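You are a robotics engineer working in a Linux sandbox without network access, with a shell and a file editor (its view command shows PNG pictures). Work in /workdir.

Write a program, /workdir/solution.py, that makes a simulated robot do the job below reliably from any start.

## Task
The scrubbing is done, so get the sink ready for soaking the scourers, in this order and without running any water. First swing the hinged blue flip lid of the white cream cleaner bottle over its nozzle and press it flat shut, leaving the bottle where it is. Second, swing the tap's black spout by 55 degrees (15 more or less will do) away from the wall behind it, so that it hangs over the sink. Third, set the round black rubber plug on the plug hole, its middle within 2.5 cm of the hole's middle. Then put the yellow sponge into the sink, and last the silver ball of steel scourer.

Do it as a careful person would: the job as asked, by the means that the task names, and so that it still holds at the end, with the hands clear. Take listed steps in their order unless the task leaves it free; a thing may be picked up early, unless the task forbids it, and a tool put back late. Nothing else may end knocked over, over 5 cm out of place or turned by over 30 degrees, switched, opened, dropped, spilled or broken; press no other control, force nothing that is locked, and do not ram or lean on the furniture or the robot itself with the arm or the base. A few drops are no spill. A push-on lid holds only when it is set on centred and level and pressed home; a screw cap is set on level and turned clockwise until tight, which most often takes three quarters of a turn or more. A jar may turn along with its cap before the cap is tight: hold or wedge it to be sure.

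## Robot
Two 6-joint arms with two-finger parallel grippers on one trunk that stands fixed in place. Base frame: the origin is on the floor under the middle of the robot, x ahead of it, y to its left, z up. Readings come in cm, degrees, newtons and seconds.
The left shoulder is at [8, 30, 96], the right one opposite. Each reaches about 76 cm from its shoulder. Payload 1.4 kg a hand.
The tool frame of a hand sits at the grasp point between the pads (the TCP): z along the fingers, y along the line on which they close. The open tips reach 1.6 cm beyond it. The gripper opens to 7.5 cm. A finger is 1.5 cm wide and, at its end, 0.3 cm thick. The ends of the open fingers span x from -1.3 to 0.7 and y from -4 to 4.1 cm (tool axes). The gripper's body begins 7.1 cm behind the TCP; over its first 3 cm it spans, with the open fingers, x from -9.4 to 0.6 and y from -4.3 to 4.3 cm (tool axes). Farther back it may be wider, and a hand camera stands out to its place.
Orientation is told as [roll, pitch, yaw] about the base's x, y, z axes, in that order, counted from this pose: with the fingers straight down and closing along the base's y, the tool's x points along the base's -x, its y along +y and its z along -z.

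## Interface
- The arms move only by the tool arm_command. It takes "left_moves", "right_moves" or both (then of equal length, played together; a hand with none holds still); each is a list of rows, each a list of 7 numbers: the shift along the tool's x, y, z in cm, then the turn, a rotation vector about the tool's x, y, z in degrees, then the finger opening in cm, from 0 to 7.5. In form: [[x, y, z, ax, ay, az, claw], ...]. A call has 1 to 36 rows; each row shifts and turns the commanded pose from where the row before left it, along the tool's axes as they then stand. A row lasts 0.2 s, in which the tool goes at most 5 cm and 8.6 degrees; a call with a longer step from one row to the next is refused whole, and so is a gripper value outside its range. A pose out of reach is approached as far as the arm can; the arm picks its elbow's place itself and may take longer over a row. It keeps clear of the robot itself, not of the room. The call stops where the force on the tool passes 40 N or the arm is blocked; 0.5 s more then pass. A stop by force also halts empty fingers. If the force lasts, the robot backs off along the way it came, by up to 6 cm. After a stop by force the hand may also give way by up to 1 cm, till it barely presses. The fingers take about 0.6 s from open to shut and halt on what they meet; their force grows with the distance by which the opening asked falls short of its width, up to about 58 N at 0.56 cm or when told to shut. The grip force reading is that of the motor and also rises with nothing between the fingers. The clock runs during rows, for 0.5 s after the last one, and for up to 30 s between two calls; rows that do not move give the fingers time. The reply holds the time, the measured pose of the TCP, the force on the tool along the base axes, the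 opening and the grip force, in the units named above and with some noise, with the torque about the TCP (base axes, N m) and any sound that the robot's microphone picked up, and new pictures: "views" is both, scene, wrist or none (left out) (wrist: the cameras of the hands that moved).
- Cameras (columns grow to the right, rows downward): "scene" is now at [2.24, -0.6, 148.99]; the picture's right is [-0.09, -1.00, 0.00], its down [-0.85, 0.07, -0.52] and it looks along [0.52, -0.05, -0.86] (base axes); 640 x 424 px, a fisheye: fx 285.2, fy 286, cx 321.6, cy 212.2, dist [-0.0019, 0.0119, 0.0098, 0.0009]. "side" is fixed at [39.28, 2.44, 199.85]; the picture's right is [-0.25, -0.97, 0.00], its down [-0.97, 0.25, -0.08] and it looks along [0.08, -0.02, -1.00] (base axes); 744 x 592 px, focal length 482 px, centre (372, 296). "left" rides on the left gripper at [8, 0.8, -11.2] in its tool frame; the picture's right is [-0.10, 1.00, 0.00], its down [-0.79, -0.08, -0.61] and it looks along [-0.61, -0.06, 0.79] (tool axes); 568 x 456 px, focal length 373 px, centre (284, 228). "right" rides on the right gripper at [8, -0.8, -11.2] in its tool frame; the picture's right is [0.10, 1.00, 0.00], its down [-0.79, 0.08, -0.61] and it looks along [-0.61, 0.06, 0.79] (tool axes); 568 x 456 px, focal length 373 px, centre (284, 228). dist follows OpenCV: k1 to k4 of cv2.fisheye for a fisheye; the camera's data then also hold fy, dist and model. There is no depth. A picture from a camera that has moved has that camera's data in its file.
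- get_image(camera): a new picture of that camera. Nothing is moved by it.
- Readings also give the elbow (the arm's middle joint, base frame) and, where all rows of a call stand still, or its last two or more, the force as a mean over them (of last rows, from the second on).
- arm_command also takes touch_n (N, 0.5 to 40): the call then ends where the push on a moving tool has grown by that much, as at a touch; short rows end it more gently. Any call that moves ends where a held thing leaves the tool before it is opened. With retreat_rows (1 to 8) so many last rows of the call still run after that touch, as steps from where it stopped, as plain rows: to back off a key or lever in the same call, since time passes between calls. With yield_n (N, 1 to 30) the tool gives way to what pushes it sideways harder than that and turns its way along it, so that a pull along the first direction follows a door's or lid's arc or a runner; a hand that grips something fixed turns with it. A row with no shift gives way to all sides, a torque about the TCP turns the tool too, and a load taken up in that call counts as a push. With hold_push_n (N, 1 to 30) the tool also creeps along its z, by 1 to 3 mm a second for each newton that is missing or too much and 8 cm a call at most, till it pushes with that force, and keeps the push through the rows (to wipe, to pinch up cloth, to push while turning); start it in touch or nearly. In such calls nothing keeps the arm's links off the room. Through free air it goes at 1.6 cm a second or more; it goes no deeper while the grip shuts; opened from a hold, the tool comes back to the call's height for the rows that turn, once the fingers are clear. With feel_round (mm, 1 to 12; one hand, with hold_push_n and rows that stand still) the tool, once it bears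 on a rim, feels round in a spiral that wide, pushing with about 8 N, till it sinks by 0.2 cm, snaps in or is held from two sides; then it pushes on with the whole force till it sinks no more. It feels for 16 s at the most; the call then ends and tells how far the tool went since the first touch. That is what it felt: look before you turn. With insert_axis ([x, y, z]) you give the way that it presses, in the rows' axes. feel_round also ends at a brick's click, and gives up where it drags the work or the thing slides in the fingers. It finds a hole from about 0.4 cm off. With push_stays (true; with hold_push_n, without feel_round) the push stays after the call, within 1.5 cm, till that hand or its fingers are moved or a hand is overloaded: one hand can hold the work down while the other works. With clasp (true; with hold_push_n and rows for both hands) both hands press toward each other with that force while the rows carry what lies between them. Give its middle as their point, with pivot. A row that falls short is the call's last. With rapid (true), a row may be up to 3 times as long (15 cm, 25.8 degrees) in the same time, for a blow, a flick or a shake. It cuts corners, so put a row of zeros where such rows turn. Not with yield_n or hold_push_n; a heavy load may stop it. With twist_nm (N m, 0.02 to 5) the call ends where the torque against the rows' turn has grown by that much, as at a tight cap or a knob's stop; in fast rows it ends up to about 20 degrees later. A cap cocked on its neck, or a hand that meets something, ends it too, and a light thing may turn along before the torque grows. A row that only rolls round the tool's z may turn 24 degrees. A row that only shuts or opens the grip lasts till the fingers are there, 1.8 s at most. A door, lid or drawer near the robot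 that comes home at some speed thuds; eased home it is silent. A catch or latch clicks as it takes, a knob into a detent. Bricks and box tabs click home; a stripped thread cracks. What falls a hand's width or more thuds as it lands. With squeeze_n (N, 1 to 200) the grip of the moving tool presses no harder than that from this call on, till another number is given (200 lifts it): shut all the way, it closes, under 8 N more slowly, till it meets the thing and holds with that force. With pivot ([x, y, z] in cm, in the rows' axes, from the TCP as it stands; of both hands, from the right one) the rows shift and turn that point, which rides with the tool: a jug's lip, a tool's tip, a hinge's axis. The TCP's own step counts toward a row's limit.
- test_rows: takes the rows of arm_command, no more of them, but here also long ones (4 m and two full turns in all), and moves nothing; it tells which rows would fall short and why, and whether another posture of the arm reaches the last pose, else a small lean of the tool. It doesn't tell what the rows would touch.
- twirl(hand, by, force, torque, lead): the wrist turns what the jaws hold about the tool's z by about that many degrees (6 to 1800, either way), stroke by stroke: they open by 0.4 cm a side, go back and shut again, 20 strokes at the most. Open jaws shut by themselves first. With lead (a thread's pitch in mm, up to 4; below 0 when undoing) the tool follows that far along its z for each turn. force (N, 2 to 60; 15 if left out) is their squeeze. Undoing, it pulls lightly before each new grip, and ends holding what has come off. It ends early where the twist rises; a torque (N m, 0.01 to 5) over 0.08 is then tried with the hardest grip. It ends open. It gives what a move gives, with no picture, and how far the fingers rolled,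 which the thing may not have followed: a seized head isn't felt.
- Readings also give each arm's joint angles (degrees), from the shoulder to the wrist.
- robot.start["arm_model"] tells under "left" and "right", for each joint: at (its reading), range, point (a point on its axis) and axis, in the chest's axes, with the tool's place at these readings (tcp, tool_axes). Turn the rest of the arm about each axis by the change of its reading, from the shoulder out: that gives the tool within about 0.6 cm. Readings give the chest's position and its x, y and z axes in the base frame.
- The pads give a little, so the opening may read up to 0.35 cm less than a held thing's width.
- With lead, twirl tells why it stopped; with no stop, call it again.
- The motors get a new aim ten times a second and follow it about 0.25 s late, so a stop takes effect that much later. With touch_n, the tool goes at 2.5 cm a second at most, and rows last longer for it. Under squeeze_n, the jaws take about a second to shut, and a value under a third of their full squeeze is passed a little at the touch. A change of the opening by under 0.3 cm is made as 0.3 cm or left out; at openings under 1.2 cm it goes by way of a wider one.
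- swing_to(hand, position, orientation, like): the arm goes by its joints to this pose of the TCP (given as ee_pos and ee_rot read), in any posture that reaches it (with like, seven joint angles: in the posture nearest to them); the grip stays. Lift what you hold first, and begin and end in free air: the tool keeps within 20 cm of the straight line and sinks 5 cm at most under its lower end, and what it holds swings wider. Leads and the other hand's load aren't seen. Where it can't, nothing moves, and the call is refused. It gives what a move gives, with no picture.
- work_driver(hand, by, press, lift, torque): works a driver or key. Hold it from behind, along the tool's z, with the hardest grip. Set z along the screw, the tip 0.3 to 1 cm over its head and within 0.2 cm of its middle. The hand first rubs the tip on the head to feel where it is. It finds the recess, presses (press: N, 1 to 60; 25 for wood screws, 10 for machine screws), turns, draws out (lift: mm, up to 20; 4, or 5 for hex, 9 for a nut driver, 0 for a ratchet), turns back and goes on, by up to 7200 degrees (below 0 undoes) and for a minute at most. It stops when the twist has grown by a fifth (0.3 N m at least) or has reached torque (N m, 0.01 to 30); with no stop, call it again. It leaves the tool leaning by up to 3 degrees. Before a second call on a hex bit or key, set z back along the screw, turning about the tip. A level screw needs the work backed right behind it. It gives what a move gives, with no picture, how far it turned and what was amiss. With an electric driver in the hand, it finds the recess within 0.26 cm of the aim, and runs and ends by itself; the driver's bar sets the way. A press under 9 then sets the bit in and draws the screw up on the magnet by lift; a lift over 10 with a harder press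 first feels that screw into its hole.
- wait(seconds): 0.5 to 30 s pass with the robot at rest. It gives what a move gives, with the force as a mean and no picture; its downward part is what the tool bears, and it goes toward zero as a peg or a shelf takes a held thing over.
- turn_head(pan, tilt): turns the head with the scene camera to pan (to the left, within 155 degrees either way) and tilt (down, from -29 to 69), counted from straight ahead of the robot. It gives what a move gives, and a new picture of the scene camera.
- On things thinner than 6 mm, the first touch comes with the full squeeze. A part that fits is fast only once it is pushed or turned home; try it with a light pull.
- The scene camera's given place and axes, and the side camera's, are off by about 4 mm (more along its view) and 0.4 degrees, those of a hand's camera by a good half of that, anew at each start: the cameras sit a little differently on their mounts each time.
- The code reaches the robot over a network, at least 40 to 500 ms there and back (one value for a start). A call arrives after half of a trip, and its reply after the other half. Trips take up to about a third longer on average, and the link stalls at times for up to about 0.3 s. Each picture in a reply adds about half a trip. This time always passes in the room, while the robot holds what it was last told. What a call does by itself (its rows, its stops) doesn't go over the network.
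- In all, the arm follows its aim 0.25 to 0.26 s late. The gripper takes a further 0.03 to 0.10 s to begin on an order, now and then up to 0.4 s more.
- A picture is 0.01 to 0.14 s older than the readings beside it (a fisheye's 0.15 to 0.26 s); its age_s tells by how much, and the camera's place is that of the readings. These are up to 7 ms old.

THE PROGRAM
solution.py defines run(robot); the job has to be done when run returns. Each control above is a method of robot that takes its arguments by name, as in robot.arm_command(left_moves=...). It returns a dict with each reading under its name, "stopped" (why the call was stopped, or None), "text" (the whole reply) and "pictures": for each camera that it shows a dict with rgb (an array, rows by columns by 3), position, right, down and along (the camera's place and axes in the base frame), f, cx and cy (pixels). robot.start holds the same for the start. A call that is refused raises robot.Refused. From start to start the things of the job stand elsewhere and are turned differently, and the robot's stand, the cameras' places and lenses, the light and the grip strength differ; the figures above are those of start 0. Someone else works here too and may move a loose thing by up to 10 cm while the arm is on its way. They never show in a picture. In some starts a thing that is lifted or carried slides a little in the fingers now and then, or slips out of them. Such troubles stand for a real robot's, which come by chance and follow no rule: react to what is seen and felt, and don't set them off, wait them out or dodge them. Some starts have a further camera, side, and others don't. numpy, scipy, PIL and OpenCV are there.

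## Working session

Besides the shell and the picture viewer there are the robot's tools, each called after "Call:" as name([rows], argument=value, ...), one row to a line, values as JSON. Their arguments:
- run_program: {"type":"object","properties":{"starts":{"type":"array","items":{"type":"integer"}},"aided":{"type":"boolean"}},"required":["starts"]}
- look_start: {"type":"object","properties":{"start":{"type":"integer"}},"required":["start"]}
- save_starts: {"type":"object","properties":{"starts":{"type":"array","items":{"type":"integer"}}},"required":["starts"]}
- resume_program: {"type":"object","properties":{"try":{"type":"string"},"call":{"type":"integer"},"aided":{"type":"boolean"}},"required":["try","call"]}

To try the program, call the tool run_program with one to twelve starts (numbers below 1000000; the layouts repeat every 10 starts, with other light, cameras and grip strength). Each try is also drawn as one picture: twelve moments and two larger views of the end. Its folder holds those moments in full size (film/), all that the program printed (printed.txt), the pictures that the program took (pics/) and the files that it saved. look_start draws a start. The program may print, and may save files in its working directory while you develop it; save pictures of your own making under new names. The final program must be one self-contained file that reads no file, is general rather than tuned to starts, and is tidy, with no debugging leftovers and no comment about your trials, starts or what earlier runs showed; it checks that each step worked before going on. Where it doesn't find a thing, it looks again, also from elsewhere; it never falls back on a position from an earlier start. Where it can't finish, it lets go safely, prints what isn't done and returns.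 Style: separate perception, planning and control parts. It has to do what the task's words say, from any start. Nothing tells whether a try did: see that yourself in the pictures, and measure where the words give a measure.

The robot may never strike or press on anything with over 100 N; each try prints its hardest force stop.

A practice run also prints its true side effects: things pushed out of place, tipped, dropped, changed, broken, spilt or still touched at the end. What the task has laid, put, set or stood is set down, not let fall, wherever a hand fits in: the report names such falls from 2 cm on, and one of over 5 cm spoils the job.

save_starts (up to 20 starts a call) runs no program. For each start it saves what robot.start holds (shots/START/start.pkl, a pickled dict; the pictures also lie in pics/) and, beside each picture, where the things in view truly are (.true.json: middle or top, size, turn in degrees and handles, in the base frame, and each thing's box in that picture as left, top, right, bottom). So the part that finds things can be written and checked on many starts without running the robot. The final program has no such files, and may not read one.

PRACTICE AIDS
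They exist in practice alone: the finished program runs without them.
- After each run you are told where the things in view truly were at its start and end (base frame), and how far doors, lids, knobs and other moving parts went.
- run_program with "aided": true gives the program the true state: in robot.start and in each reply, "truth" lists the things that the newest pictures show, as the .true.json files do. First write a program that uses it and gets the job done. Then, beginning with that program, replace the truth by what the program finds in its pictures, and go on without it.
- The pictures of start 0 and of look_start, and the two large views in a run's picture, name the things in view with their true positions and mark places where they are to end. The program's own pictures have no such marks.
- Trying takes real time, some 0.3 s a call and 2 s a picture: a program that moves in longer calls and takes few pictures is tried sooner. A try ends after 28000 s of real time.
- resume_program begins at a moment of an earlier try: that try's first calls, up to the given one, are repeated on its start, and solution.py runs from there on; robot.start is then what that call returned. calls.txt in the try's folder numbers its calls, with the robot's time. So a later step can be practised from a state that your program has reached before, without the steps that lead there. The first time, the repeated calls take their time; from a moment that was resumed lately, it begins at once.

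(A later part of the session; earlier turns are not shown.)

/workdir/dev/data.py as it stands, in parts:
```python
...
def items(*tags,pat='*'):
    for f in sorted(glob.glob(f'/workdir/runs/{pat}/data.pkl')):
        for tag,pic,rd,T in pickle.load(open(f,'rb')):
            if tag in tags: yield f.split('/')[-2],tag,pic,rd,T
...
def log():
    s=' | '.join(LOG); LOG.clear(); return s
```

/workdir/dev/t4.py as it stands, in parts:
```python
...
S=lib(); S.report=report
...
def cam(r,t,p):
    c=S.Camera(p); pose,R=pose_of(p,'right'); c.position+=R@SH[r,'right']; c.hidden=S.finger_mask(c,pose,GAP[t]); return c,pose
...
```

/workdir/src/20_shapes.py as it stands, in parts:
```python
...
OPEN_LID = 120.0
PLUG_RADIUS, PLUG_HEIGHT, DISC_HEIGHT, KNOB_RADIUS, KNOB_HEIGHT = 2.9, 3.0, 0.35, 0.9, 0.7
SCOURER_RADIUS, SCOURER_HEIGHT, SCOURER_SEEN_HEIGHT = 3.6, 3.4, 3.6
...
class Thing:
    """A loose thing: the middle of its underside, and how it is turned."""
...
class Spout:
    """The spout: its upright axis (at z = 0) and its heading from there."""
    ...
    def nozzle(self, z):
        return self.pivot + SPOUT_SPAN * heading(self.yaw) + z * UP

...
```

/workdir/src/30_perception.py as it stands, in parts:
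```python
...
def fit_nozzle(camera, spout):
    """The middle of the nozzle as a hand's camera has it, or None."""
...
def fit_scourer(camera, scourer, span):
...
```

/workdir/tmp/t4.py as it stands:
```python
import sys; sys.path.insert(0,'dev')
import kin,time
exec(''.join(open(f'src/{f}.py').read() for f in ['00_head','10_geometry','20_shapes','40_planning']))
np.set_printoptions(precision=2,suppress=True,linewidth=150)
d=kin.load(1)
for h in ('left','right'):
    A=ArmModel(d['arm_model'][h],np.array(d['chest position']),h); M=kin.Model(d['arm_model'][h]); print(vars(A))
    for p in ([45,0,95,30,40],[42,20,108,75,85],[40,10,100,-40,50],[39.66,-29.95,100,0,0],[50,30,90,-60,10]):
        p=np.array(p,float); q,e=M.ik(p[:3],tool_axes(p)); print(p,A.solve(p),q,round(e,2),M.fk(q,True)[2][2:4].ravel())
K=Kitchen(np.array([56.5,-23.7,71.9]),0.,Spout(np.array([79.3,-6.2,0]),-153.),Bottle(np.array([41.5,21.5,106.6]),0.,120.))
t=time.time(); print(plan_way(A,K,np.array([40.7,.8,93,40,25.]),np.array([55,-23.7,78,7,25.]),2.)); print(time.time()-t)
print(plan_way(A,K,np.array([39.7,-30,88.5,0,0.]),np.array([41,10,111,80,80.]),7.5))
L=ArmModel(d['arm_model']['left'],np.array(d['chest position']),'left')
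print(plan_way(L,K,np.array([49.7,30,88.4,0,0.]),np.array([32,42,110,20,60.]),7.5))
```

View /workdir/tmp/m.png

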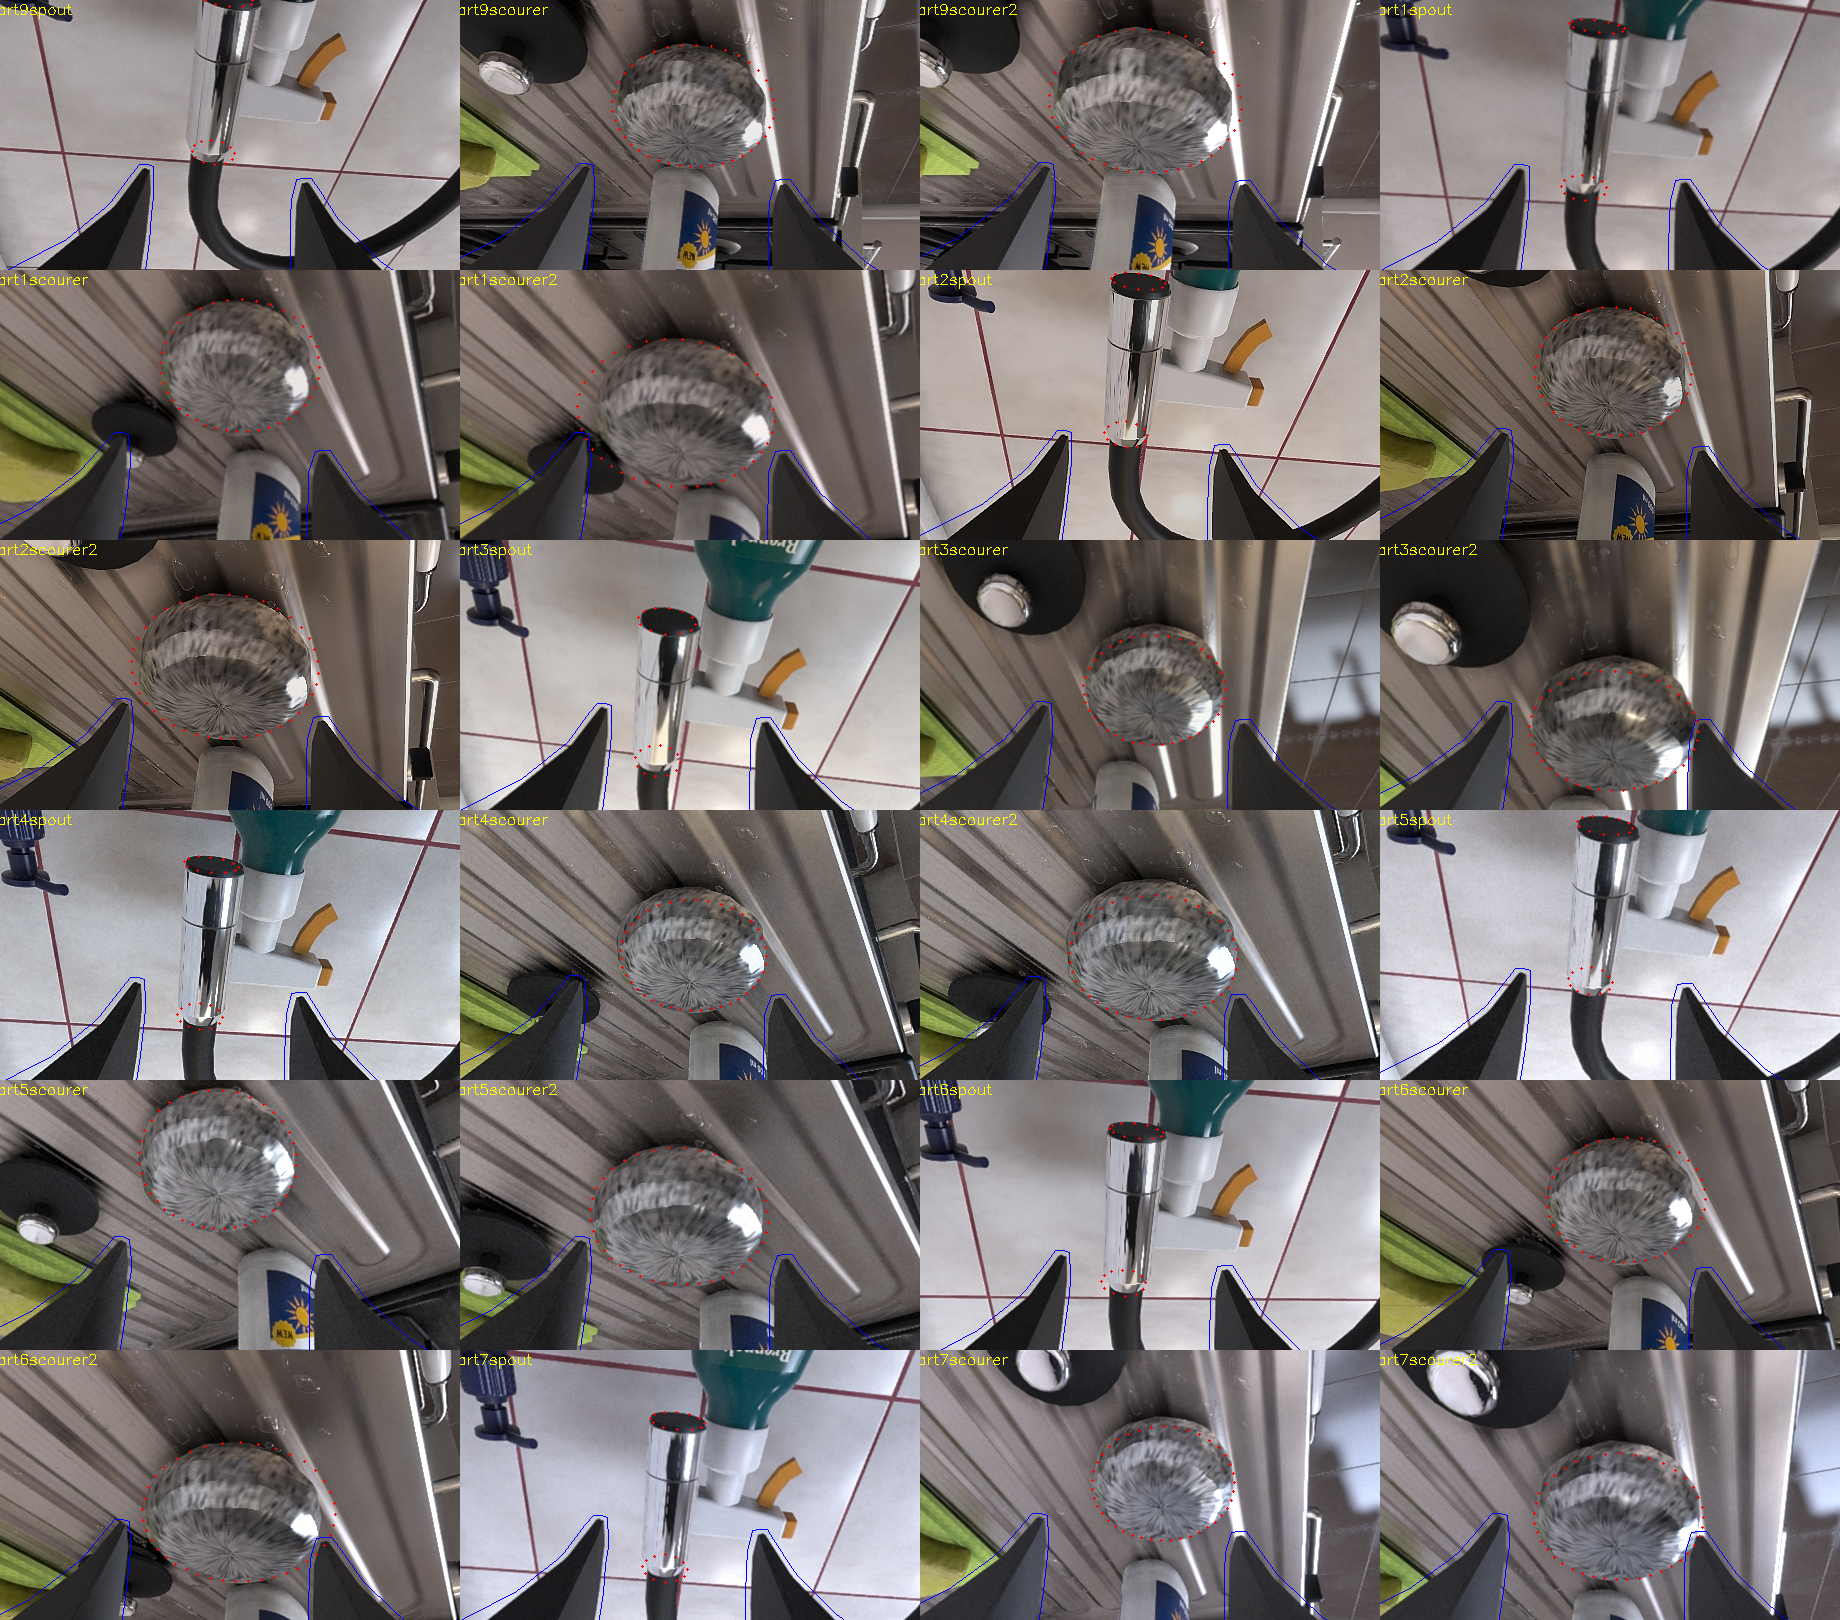

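```bash
cd /workdir && sed -i 's/= 2.9, 3.0, 0.35, 0.9, 0.7/= 2.9, 2.65, 0.35, 0.92, 0.55/' src/20_shapes.py && cat > dev/t6.py <<'E'
from t4 import *
data=list(items('scourer','scourer2')); cams=[cam(r,t,p)[0] for r,t,p,rd,T in data]
for h in(3.6,4.0,4.3,4.6,5.0):
    S.SCOURER_SEEN_HEIGHT=h; o=[]
    for (r,t,p,rd,T),c in zip(data,cams):
        b=np.array(T['steel scourer']['centre'])-[0,0,1.7]; f=S.fit_scourer(c,S.Thing('scourer',b),3.); o.append([*(f.base-b),float(log().split()[2])])
    o=np.array(o); print(h,o.mean(0),np.abs(o[::2]-o[1::2]).mean(0),np.abs(o[::2]-o[1::2]).max(0))
data=list(items('spout','spout2')); cams=[cam(r,t,p)[0] for r,t,p,rd,T in data]
for L,tr in((9,1.05),(8.5,1.05),(8.5,.95),(8,.95),(9,1.15),(9.5,1.15)):
    S.NOZZLE_Z=(101.5-L/2,101.5+L/2); S.SPOUT_RADIUS=tr; o=[]
    for (r,t,p,rd,T),c in zip(data,cams):
        sp=S.Spout(np.array(T['tap spout']['pivot'])*[1,1,0],T['tap spout']['now']-153); b=sp.nozzle(101.5); f=S.fit_nozzle(c,sp); o.append([*(f-b),float(log().split()[1])])
    o=np.array(o); print(L,tr,o[::2].mean(0),o[::2].std(0),o[1::2].mean(0),o[1::2].std(0))
E
cd dev && python t6.py; cd .. && python dev/t4.py sponge sponge2 lid
```

```text
3.6 [-0.48 -0.26  0.78  1.46] [0.12 0.23 0.14 0.07] [0.28 0.83 0.58 0.21]
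4.0 [-0.57 -0.24  0.68  1.48] [0.15 0.38 0.23 0.07] [0.68 1.14 0.73 0.34]
4.3 [-0.56 -0.24  0.59  1.5 ] [0.14 0.49 0.25 0.09] [0.39 1.83 1.14 0.38]
4.6 [-0.46 -0.09  0.42  1.52] [0.13 0.11 0.14 0.03] [0.44 0.25 0.4  0.08]
5.0 [-0.35  0.12  0.17  1.51] [0.11 0.09 0.08 0.06] [0.22 0.19 0.27 0.13]
9 1.05 [ 1.23 -0.17  0.98  0.65] [1.19 0.28 0.98 0.03] [ 1.21 -0.37  1.11  0.63] [1.3  0.56 1.03 0.09]
8.5 1.05 [ 0.54 -0.2   0.57  0.65] [1.09 0.25 1.01 0.03] [ 0.77 -0.26  0.82  0.65] [1.07 0.64 1.11 0.08]
8.5 0.95 [ 0.27 -0.23  0.5   0.67] [0.84 0.21 1.05 0.03] [ 0.65 -0.14  0.74  0.65] [1.11 0.51 1.06 0.11]
006_start9 lid (array([ 1.82,  2.86, -0.56]), 2, np.float64(122.1), 120.0) cap 0.82 1.0s
006_start9 sponge [ 0.55 -0.13 -1.57] fit sponge 0.94 [-2.28  0.55  4.48] 0.9s
006_start9 sponge2 [ 0.44 -0.16 -1.18] fit sponge 0.91 [-1.68  0.79  4.24] 0.9s
007_start1 lid (array([-0.15,  1.67,  0.39]), 1, np.float64(122.5), 120.0) cap 0.76 1.1s
007_start1 sponge [ 0.4   0.05 -0.47] fit sponge 0.92 [-0.48  1.69  3.19] 1.0s
007_start1 sponge2 [ 0.31  0.02 -0.38] fit sponge 0.91 [0.19 2.21 2.71] 1.2s
007_start2 lid (array([0.87, 2.27, 0.57]), 0, np.float64(119.6), 120.0) cap 0.85 1.0s
007_start2 sponge [ 0.47  0.02 -0.73] fit sponge 0.93 [-0.31  0.75  2.97] 0.9s
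007_start2 sponge2 [ 0.3  -0.03 -0.43] fit sponge 0.88 [0.31 0.68 2.79] 0.9s
007_start3 lid (array([-0.6 ,  3.15,  2.88]), -4, np.float64(122.6), 120.0) cap 0.84 1.0s
007_start3 sponge [0.56 1.   1.6 ] fit sponge 0.93 [-0.86  3.3  -1.2 ] 0.8s
007_start3 sponge2 [0.41 0.99 1.46] fit sponge 0.9 [-1.22  3.01 -1.86] 1.0s
007_start4 lid (array([-0.13,  2.58,  0.92]), 7, np.float64(117.1), 120.0) cap 0.88 1.1s
007_start4 sponge [0.41 0.48 0.43] fit sponge 0.94 [-1.13  0.3   0.23] 0.9s
007_start4 sponge2 [0.35 0.53 0.31] fit sponge 0.92 [-1.11  0.52 -0.14] 1.0s
008_start5 lid (array([0.99, 3.67, 0.25]), -10, np.float64(123.3), 120.0) cap 0.9 1.1s
008_start5 sponge [ 0.68  0.19 -0.27] fit sponge 0.95 [-2.13 -1.62  0.47] 0.9s
008_start5 sponge2 [ 0.46  0.7  -0.29] fit sponge 0.94 [-2.09 -1.57  0.13] 1.1s
008_start6 lid (array([-0.15,  1.71,  1.21]), 0, np.float64(121.8), 120.0) cap 0.76 1.1s
008_start6 sponge [0.37 0.43 0.26] fit sponge 0.94 [0.36 0.45 0.87] 0.9s
008_start6 sponge2 [0.18 0.4  0.32] fit sponge 0.9 [0.74 0.41 0.63] 1.0s
008_start7 lid (array([-0.96,  1.6 ,  1.31]), 10, np.float64(117.4), 120.0) cap 0.77 1.1s
008_start7 sponge [0.43 1.08 0.73] fit sponge 0.94 [-0.31  2.47  0.03] 1.0s
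008_start7 sponge2 [0.25 0.94 0.73] fit sponge 0.93 [ 0.41  2.45 -0.21] 0.9sTraceback (most recent call last):
  File "/workdir/dev/t6.py", line 12, in <module>
    sp=S.Spout(np.array(T['tap spout']['pivot'])*[1,1,0],T['tap spout']['now']-153); b=sp.nozzle(101.5); f=S.fit_nozzle(c,sp); o.append([*(f-b),float(log().split()[1])])
                                                                                                                                           ~^~
TypeError: unsupported operand type(s) for -: 'NoneType' and 'float'
```

View /workdir/tmp/m.png

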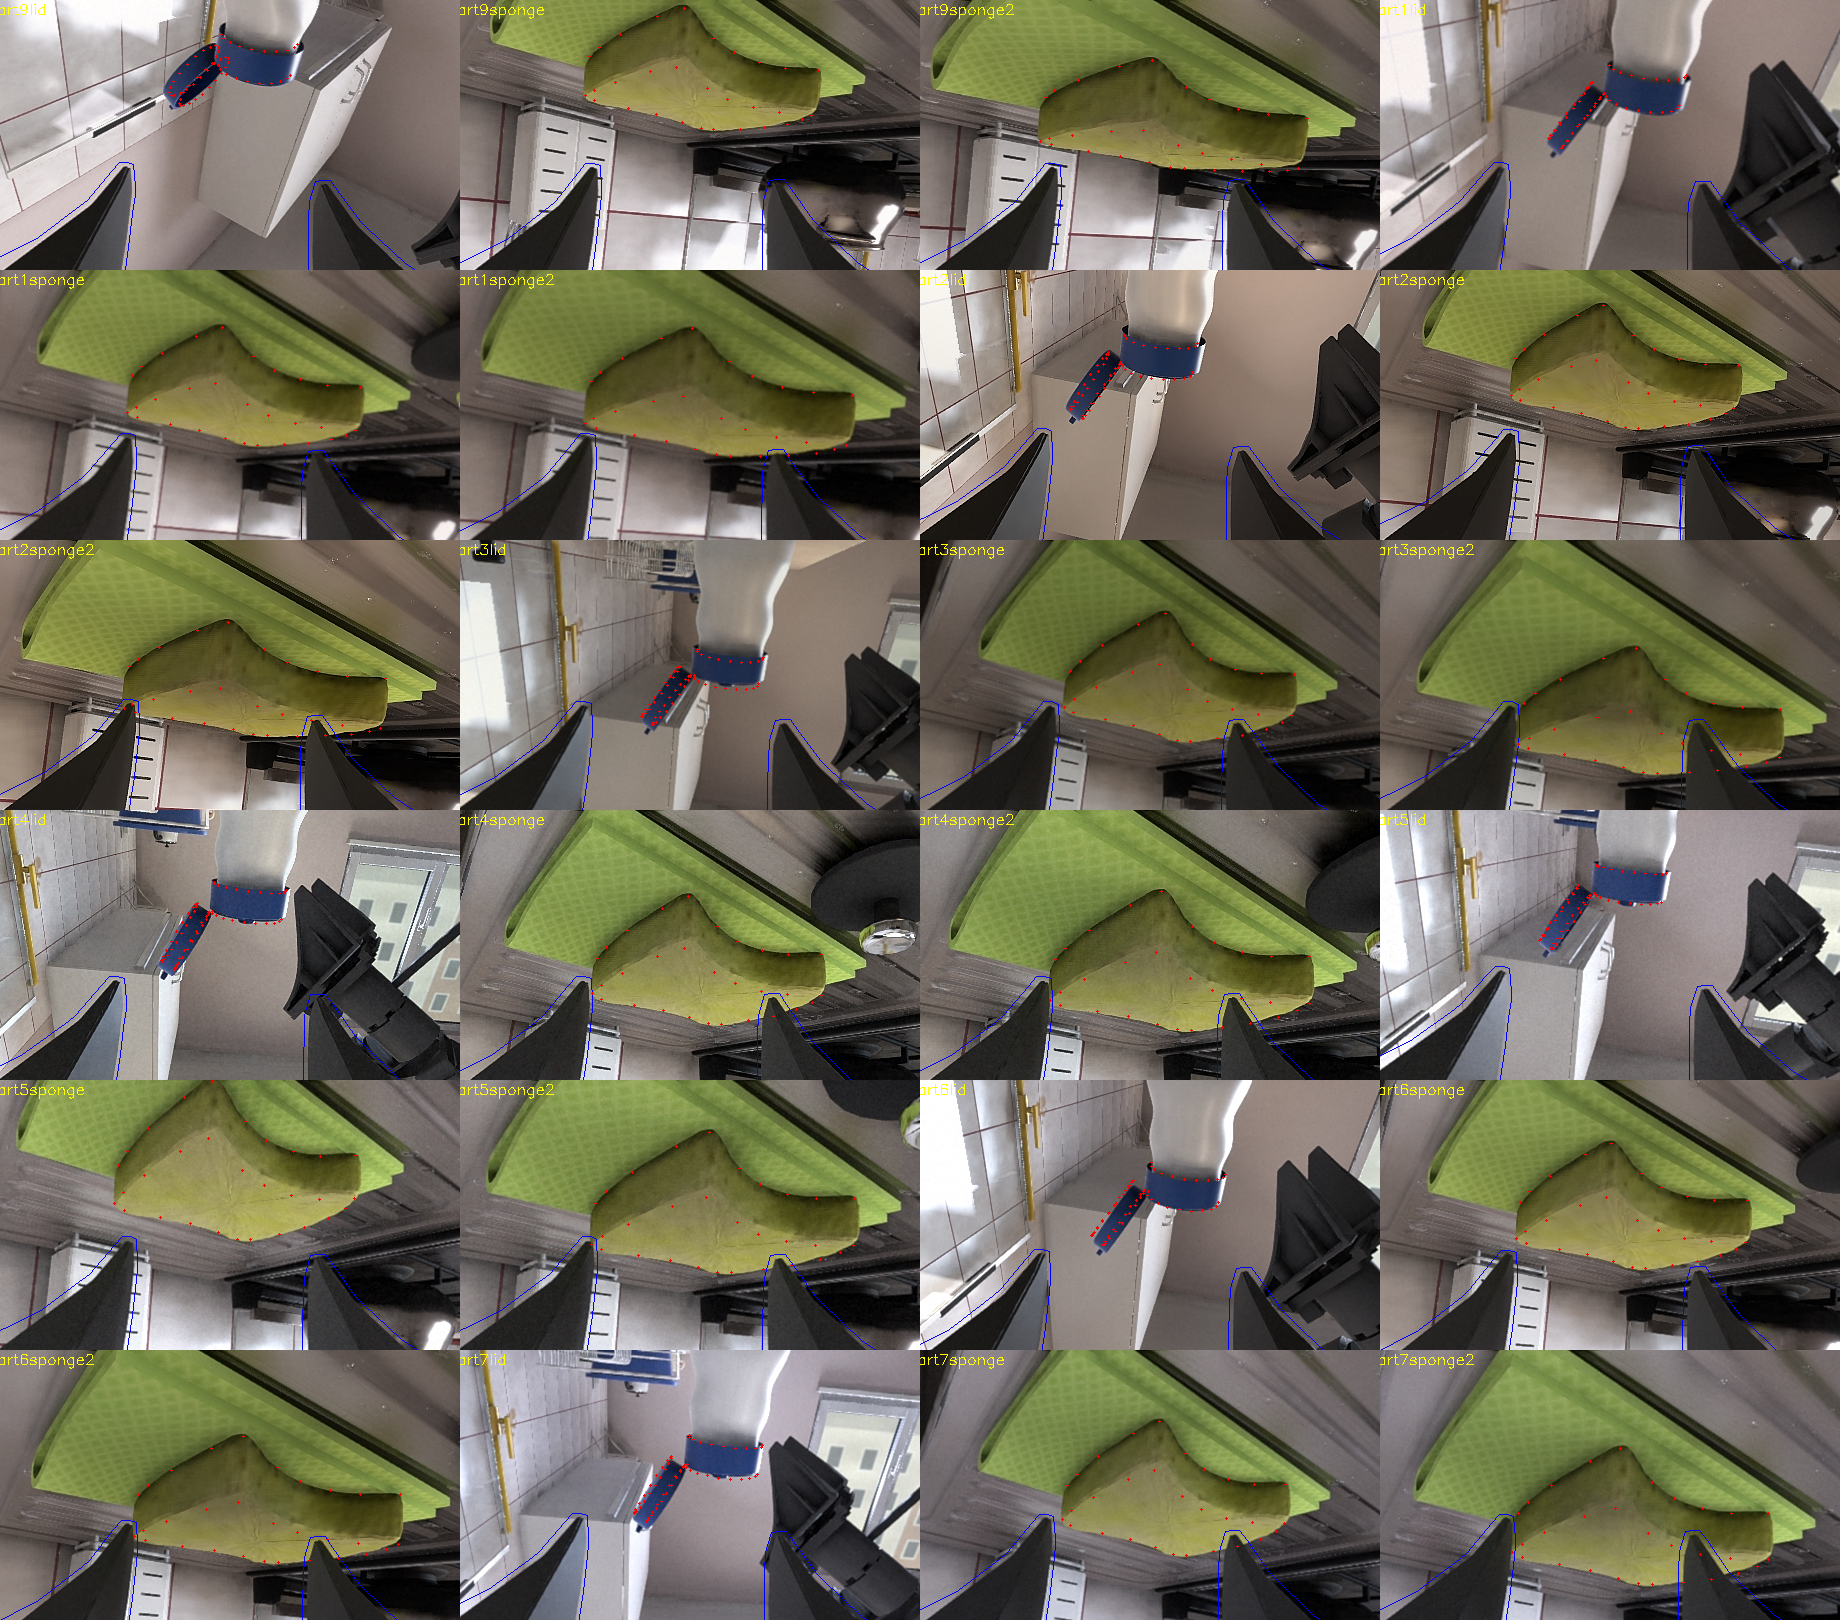

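```bash
cd /workdir && wc -l src/* dev/*.py && cat src/00_head.py src/10_geometry.py src/20_shapes.py
```

```text
   23 src/00_head.py
  119 src/10_geometry.py
  137 src/20_shapes.py
  459 src/30_perception.py
  136 src/40_planning.py
  118 src/45_plans.py
   80 src/50_control.py
   55 dev/base.py
   19 dev/c1.py
   37 dev/collect.py
   40 dev/data.py
   24 dev/e1.py
   27 dev/e2.py
   32 dev/e3.py
   21 dev/e4.py
   19 dev/f1.py
   26 dev/f2.py
   45 dev/f3.py
   61 dev/kin.py
   10 dev/mont.py
   12 dev/t1.py
   19 dev/t2.py
   25 dev/t3.py
   44 dev/t4.py
   16 dev/t5.py
   13 dev/t6.py
 1617 total
"""Gets a sink ready for soaking the scourers.

In this order: shut the cleaner's flip lid, swing the spout over the sink, set the plug on the
plug hole, lay the sponge in the sink, lay the steel scourer in the sink.

The head camera tells roughly where the things are. Before each touch the hand's own camera fits
a model of known size to the thing, which tells where it is relative to the fingers.

Units are cm and degrees, in the base frame. A hand pose is [x, y, z, yaw, tilt]: the fingers point
`tilt` degrees up from straight down, toward the heading `yaw`, and always close horizontally.

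Parts: geometry, shapes, perception, planning, control, the job.
"""
from dataclasses import dataclass, field, replace
from functools import cached_property, partial
from itertools import product

import cv2
import numpy as np
from scipy.ndimage import map_coordinates
from scipy.sparse.csgraph import dijkstra
from scipy.spatial.transform import Rotation


# ======================================================================================
# Geometry
# ======================================================================================

UP = np.array([0.0, 0.0, 1.0])
FINGERS_DOWN = np.diag([-1.0, 1.0, -1.0])


def wrap(degrees):
    return (degrees + 180.0) % 360.0 - 180.0


def heading(degrees):
    """The horizontal unit vector(s) of a heading."""
    a = np.radians(degrees)
    return np.stack([np.cos(a), np.sin(a), np.zeros_like(a)], axis=-1)


def bearing(vector):
    """The heading of a vector."""
    return np.degrees(np.arctan2(vector[..., 1], vector[..., 0]))


def apart(a, b):
    """The horizontal distance of two points."""
    return float(np.hypot(a[0] - b[0], a[1] - b[1]))


def turn_z(degrees):
    return Rotation.from_euler("z", degrees, degrees=True).as_matrix()


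def circle(radius, z=0.0, count=32):
    return radius * heading(np.arange(count) * 360.0 / count) + z * UP


def pose_at(point, yaw, tilt):
    return np.array([*point, yaw, tilt], dtype=float)


def shifted(pose, shift):
    return pose + np.array([*shift, 0.0, 0.0])


def tool_axes(poses):
    """The tool's x, y and z axes, as columns, for one pose or many."""
    ahead, left = heading(poses[..., 3]), heading(poses[..., 3] + 90.0)
    tilt = np.radians(poses[..., 4:5])
    x = -np.cos(tilt) * ahead - np.sin(tilt) * UP
    z = np.sin(tilt) * ahead - np.cos(tilt) * UP
    return np.stack([x, left, z], axis=-1)


def backed_off(pose, back, up=0.0):
    """A pose drawn back along its fingers and raised."""
    return shifted(pose, up * UP - back * tool_axes(pose)[:, 2])


def pose_gap(a, b):
    """The length of the way between poses; two degrees of turn count as a centimetre."""
    d = b - a
    return np.maximum(np.linalg.norm(d[..., :3], axis=-1), np.linalg.norm(d[..., 3:], axis=-1) / 2)


class Camera:
    """One picture and the model of the camera that took it."""

    def __init__(self, picture):
        self.rgb = np.asarray(picture["rgb"], dtype=np.float32)
        self.position = np.array(picture["position"], dtype=float)
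        self.axes = np.array([picture["right"], picture["down"], picture["along"]], dtype=float)
        self.focal = np.array([picture["f"], picture.get("fy", picture["f"])], dtype=float)
        self.centre = np.array([picture["cx"], picture["cy"]], dtype=float)
        self.fisheye = np.array(picture["dist"]) if picture.get("model") == "fisheye" else None
        self.shape = self.rgb.shape[:2]
        self.hidden = np.zeros(self.shape, dtype=bool)

    def _bend(self, angle):
        return angle * np.polyval([*self.fisheye[::-1], 1.0], angle ** 2)

    def project(self, points):
        local = (points - self.position) @ self.axes.T
        if self.fisheye is None:
            scale = 1.0 / np.maximum(local[..., 2], 0.5)
        else:
            radius = np.maximum(np.linalg.norm(local[..., :2], axis=-1), 1e-9)
            scale = self._bend(np.arctan2(radius, local[..., 2])) / radius
        return self.centre + self.focal * local[..., :2] * scale[..., None]

    def rays(self, pixels):
        flat = (np.asarray(pixels, dtype=float) - self.centre) / self.focal
        radius = np.maximum(np.linalg.norm(flat, axis=-1, keepdims=True), 1e-9)
        if self.fisheye is None:
            angle = np.arctan(radius)
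        else:
            angles = np.linspace(0.0, 1.6, 400)
            angle = np.interp(radius, self._bend(angles), angles)
        return np.concatenate([flat / radius * np.sin(angle), np.cos(angle)], axis=-1) @ self.axes

    def on_level(self, pixels, z):
        """Where the rays through these pixels meet a horizontal plane."""
        rays = self.rays(pixels)
        return self.position + rays * (z - self.position[2]) / np.minimum(rays[..., 2:], -1e-3)

    def pixels_per_cm(self, point):
        return self.focal[0] / np.linalg.norm(point - self.position)

    def sees(self, pixels):
        """Which pixels lie in the picture and clear of the robot's own hand."""
        column, row = np.moveaxis(np.round(pixels).astype(int), -1, 0)
        height, width = self.shape
        inside = (column > 1) & (column < width - 2) & (row > 1) & (row < height - 2)
        return inside & ~self.hidden[np.clip(row, 0, height - 1), np.clip(column, 0, width - 1)]


def sample(image, pixels):
    return map_coordinates(image, [pixels[..., 1], pixels[..., 0]], order=1, mode="nearest")


# ======================================================================================
# Shapes: the sizes of the fixtures and of the things. Where they are is measured in each run.
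# ======================================================================================

COUNTER_Z = 86.0
FLOOR_Z = 72.3                          # the bowl's floor
DRAIN_Z = 71.9
DRAIN_RADIUS = 3.6

# The sink unit's own frame: from the plug hole, x toward the back wall, y toward the drainboard.
UNIT_X, UNIT_Y = (-26.5, 31.5), (-27.5, 52.5)
SIDE_WALL_Y = -30.0
BOWL_MIDDLE, BOWL_HALF = np.array([1.2, 0.0]), np.array([18.6, 19.3])
BOWL_CORNER, BOWL_FILLET = 8.3, 4.0
TAP_AT = np.array([22.8, 17.5, 0.0])
SPOUT_ALONG_WALL = -98.0                # the spout's heading when it is swung back
FIXTURES = [                            # capsules: end, end, radius
    ((22.8, 17.5, 86), (22.8, 17.5, 98), 2.8),      # tap body
    ((18.5, 17.5, 92), (18.5, 11.0, 98), 2.2),      # tap lever and heat knob
    ((26.4, 0.6, 86), (26.4, 0.6, 96), 4.2),        # dish spray
    ((26.4, -2.0, 105), (26.4, 4.5, 105), 2.2),     # its head
    ((23.4, -13.9, 86), (23.4, -13.9, 98), 3.0),    # hand soap
    ((27.6, 34.1, 86), (27.6, 34.1, 102), 6.0),     # cutlery holder
    ((14.5, 68.6, 90), (14.5, 68.6, 92), 11.0),     # pot
    ((6.5, 61.5, 96), (22.5, 75.5, 96), 3.5),       # its handles
]

SPOUT_SPAN, SPOUT_RADIUS, NOZZLE_RADIUS = 21.7, 1.05, 1.4
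SPOUT_FOOT_Z, SPOUT_BEND_Z = 98.7, 108.3
NOZZLE_Z = (97.0, 106.0)

CAP_Z, CAP_RADIUS, CAP_HEIGHT = 106.6, 2.05, 1.6    # CAP_Z: the cap's top and the lid's hinge
LID_THICKNESS, HINGE_OUT = 0.9, 2.2
OPEN_LID = 120.0
PLUG_RADIUS, PLUG_HEIGHT, DISC_HEIGHT, KNOB_RADIUS, KNOB_HEIGHT = 2.9, 2.65, 0.35, 0.92, 0.55
SCOURER_RADIUS, SCOURER_HEIGHT, SCOURER_SEEN_HEIGHT = 3.6, 3.4, 3.6
SPONGE_HEIGHT = 2.4
SPONGE_OUTLINE = np.array([
    (-5.5, 3.8), (-4.2, 2.6), (-3.5, 1.2), (-3.3, -0.6), (-3.7, -2.4), (-4.8, -5.1), (-3.2, -5.4),
    (0.0, -5.5), (2.8, -5.4), (4.8, -5.1), (5.4, -4.2), (4.9, -2.0), (4.4, 0.0), (4.5, 2.4),
    (4.7, 4.4), (4.0, 5.1), (1.6, 5.6), (-0.6, 5.7), (-2.8, 5.3), (-4.4, 4.6)])
SPONGE_CORNERS = [                      # x, y, and the heading from the corner into the sponge
    (-4.8, -5.1, 32.0), (-5.5, 3.8, -10.0), (5.2, -4.8, 138.0), (4.5, 4.9, -138.0)]
FINGER_OUTLINE = np.array([             # as the hand's camera sees it; tool frame, y from the pad
    (-2.51, 0.0, -1.4), (-1.48, -0.02, 0.03), (-0.77, -0.02, 0.83), (-0.19, -0.04, 1.31), (0.85, -0.07, 1.2),
    (0.98, 0.14, 1.09), (0.96, 0.28, 0.42), (0.96, 0.61, -1.44), (0.97, 0.72, -1.79), (0.97, 1.4, -3.41)])
SIZES = {"plug": (PLUG_RADIUS, PLUG_HEIGHT), "scourer": (SCOURER_RADIUS, SCOURER_HEIGHT),
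         "sponge": (6.5, SPONGE_HEIGHT)}


@dataclass
class Thing:
    """A loose thing: the middle of its underside, and how it is turned."""
    name: str
    base: np.ndarray
    yaw: float = 0.0
    flipped: bool = False
    lean: tuple = (0.0, 0.0)


@dataclass
class Bottle:
    """The cleaner: the middle of its cap's top, the heading to the hinge, the lid's angle."""
    top: np.ndarray
    yaw: float
    angle: float

    @property
    def hinge(self):
        return self.top + HINGE_OUT * heading(self.yaw)

    def on_lid(self, along, out, angle):
        """The point so far along the lid from its hinge and so far out of its rim's plane."""
        a, back = np.radians(angle), heading(self.yaw)
        return (self.hinge + along * (np.sin(a) * UP - np.cos(a) * back)
                + out * (np.cos(a) * UP + np.sin(a) * back))


@dataclass
class Spout:
    """The spout: its upright axis (at z = 0) and its heading from there."""
    pivot: np.ndarray
    yaw: float

    def nozzle(self, z):
        return self.pivot + SPOUT_SPAN * heading(self.yaw) + z * UP

    def line(self, count=13):
        """The middle line of the black tube, from the tap to the nozzle."""
        a, half = np.linspace(0.0, np.pi, count)[:, None], SPOUT_SPAN / 2
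        arch = half * (1 - np.cos(a)) * heading(self.yaw) + (SPOUT_BEND_Z + half * np.sin(a)) * UP
        return np.vstack([self.pivot + SPOUT_FOOT_Z * UP, self.pivot + arch, self.nozzle(NOZZLE_Z[1])])


@dataclass
class Kitchen:
    """What is known of the room: the plug hole, the unit's heading, and what has been seen."""
    drain: np.ndarray
    yaw: float
    spout: Spout = None
    bottle: Bottle = None
    things: dict = field(default_factory=dict)

    def to_unit(self, points):
        return (points - self.drain * [1, 1, 0]) @ turn_z(self.yaw)

    def from_unit(self, points):
        return np.asarray(points, dtype=float) @ turn_z(self.yaw).T + self.drain * [1, 1, 0]

    def past_rim(self, points):
        """How far points lie outside the bowl's rim, seen from above; below 0 inside it."""
        q = np.abs(self.to_unit(points)[..., :2] - BOWL_MIDDLE) - (BOWL_HALF - BOWL_CORNER)
        return np.linalg.norm(np.maximum(q, 0), axis=-1) + np.minimum(q.max(-1), 0) - BOWL_CORNER

    def in_bowl(self, thing):
        return bool(self.past_rim(thing.base) < -1.5 and thing.base[2] < COUNTER_Z - 6)


    def capsules(self, ignore):
        """The fixtures and the things that have been seen, but for those named, as capsules."""
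        found = [(self.from_unit(a), self.from_unit(b), r) for a, b, r in FIXTURES]
        if "spout" not in ignore:
            line = np.vstack([self.spout.line(5), self.spout.nozzle(NOZZLE_Z[0] + 1)])
            found += [(a, b, 2.0) for a, b in zip(line, line[1:])]
        if self.bottle is not None:
            top, side = self.bottle.top, heading(self.bottle.yaw + 90.0)
            found += [(top + s * side - 19 * UP, top + s * side - 8.5 * UP, 2.6) for s in (-1.7, 1.7)]
            found.append((top - 8 * UP, top - 3.5 * UP, 2.4))
            if "lid" not in ignore:
                found.append((top - UP, self.bottle.on_lid(2.5, 0.0, self.bottle.angle), 2.6))
        for thing in self.things.values():
            if thing.name not in ignore:
                radius, height = SIZES[thing.name]
                ring = thing.base + circle(radius - height / 2, height / 2, 4)
                found += [(ring[0], ring[2], height / 2 + 0.3), (ring[1], ring[3], height / 2 + 0.3)]
        return found
```

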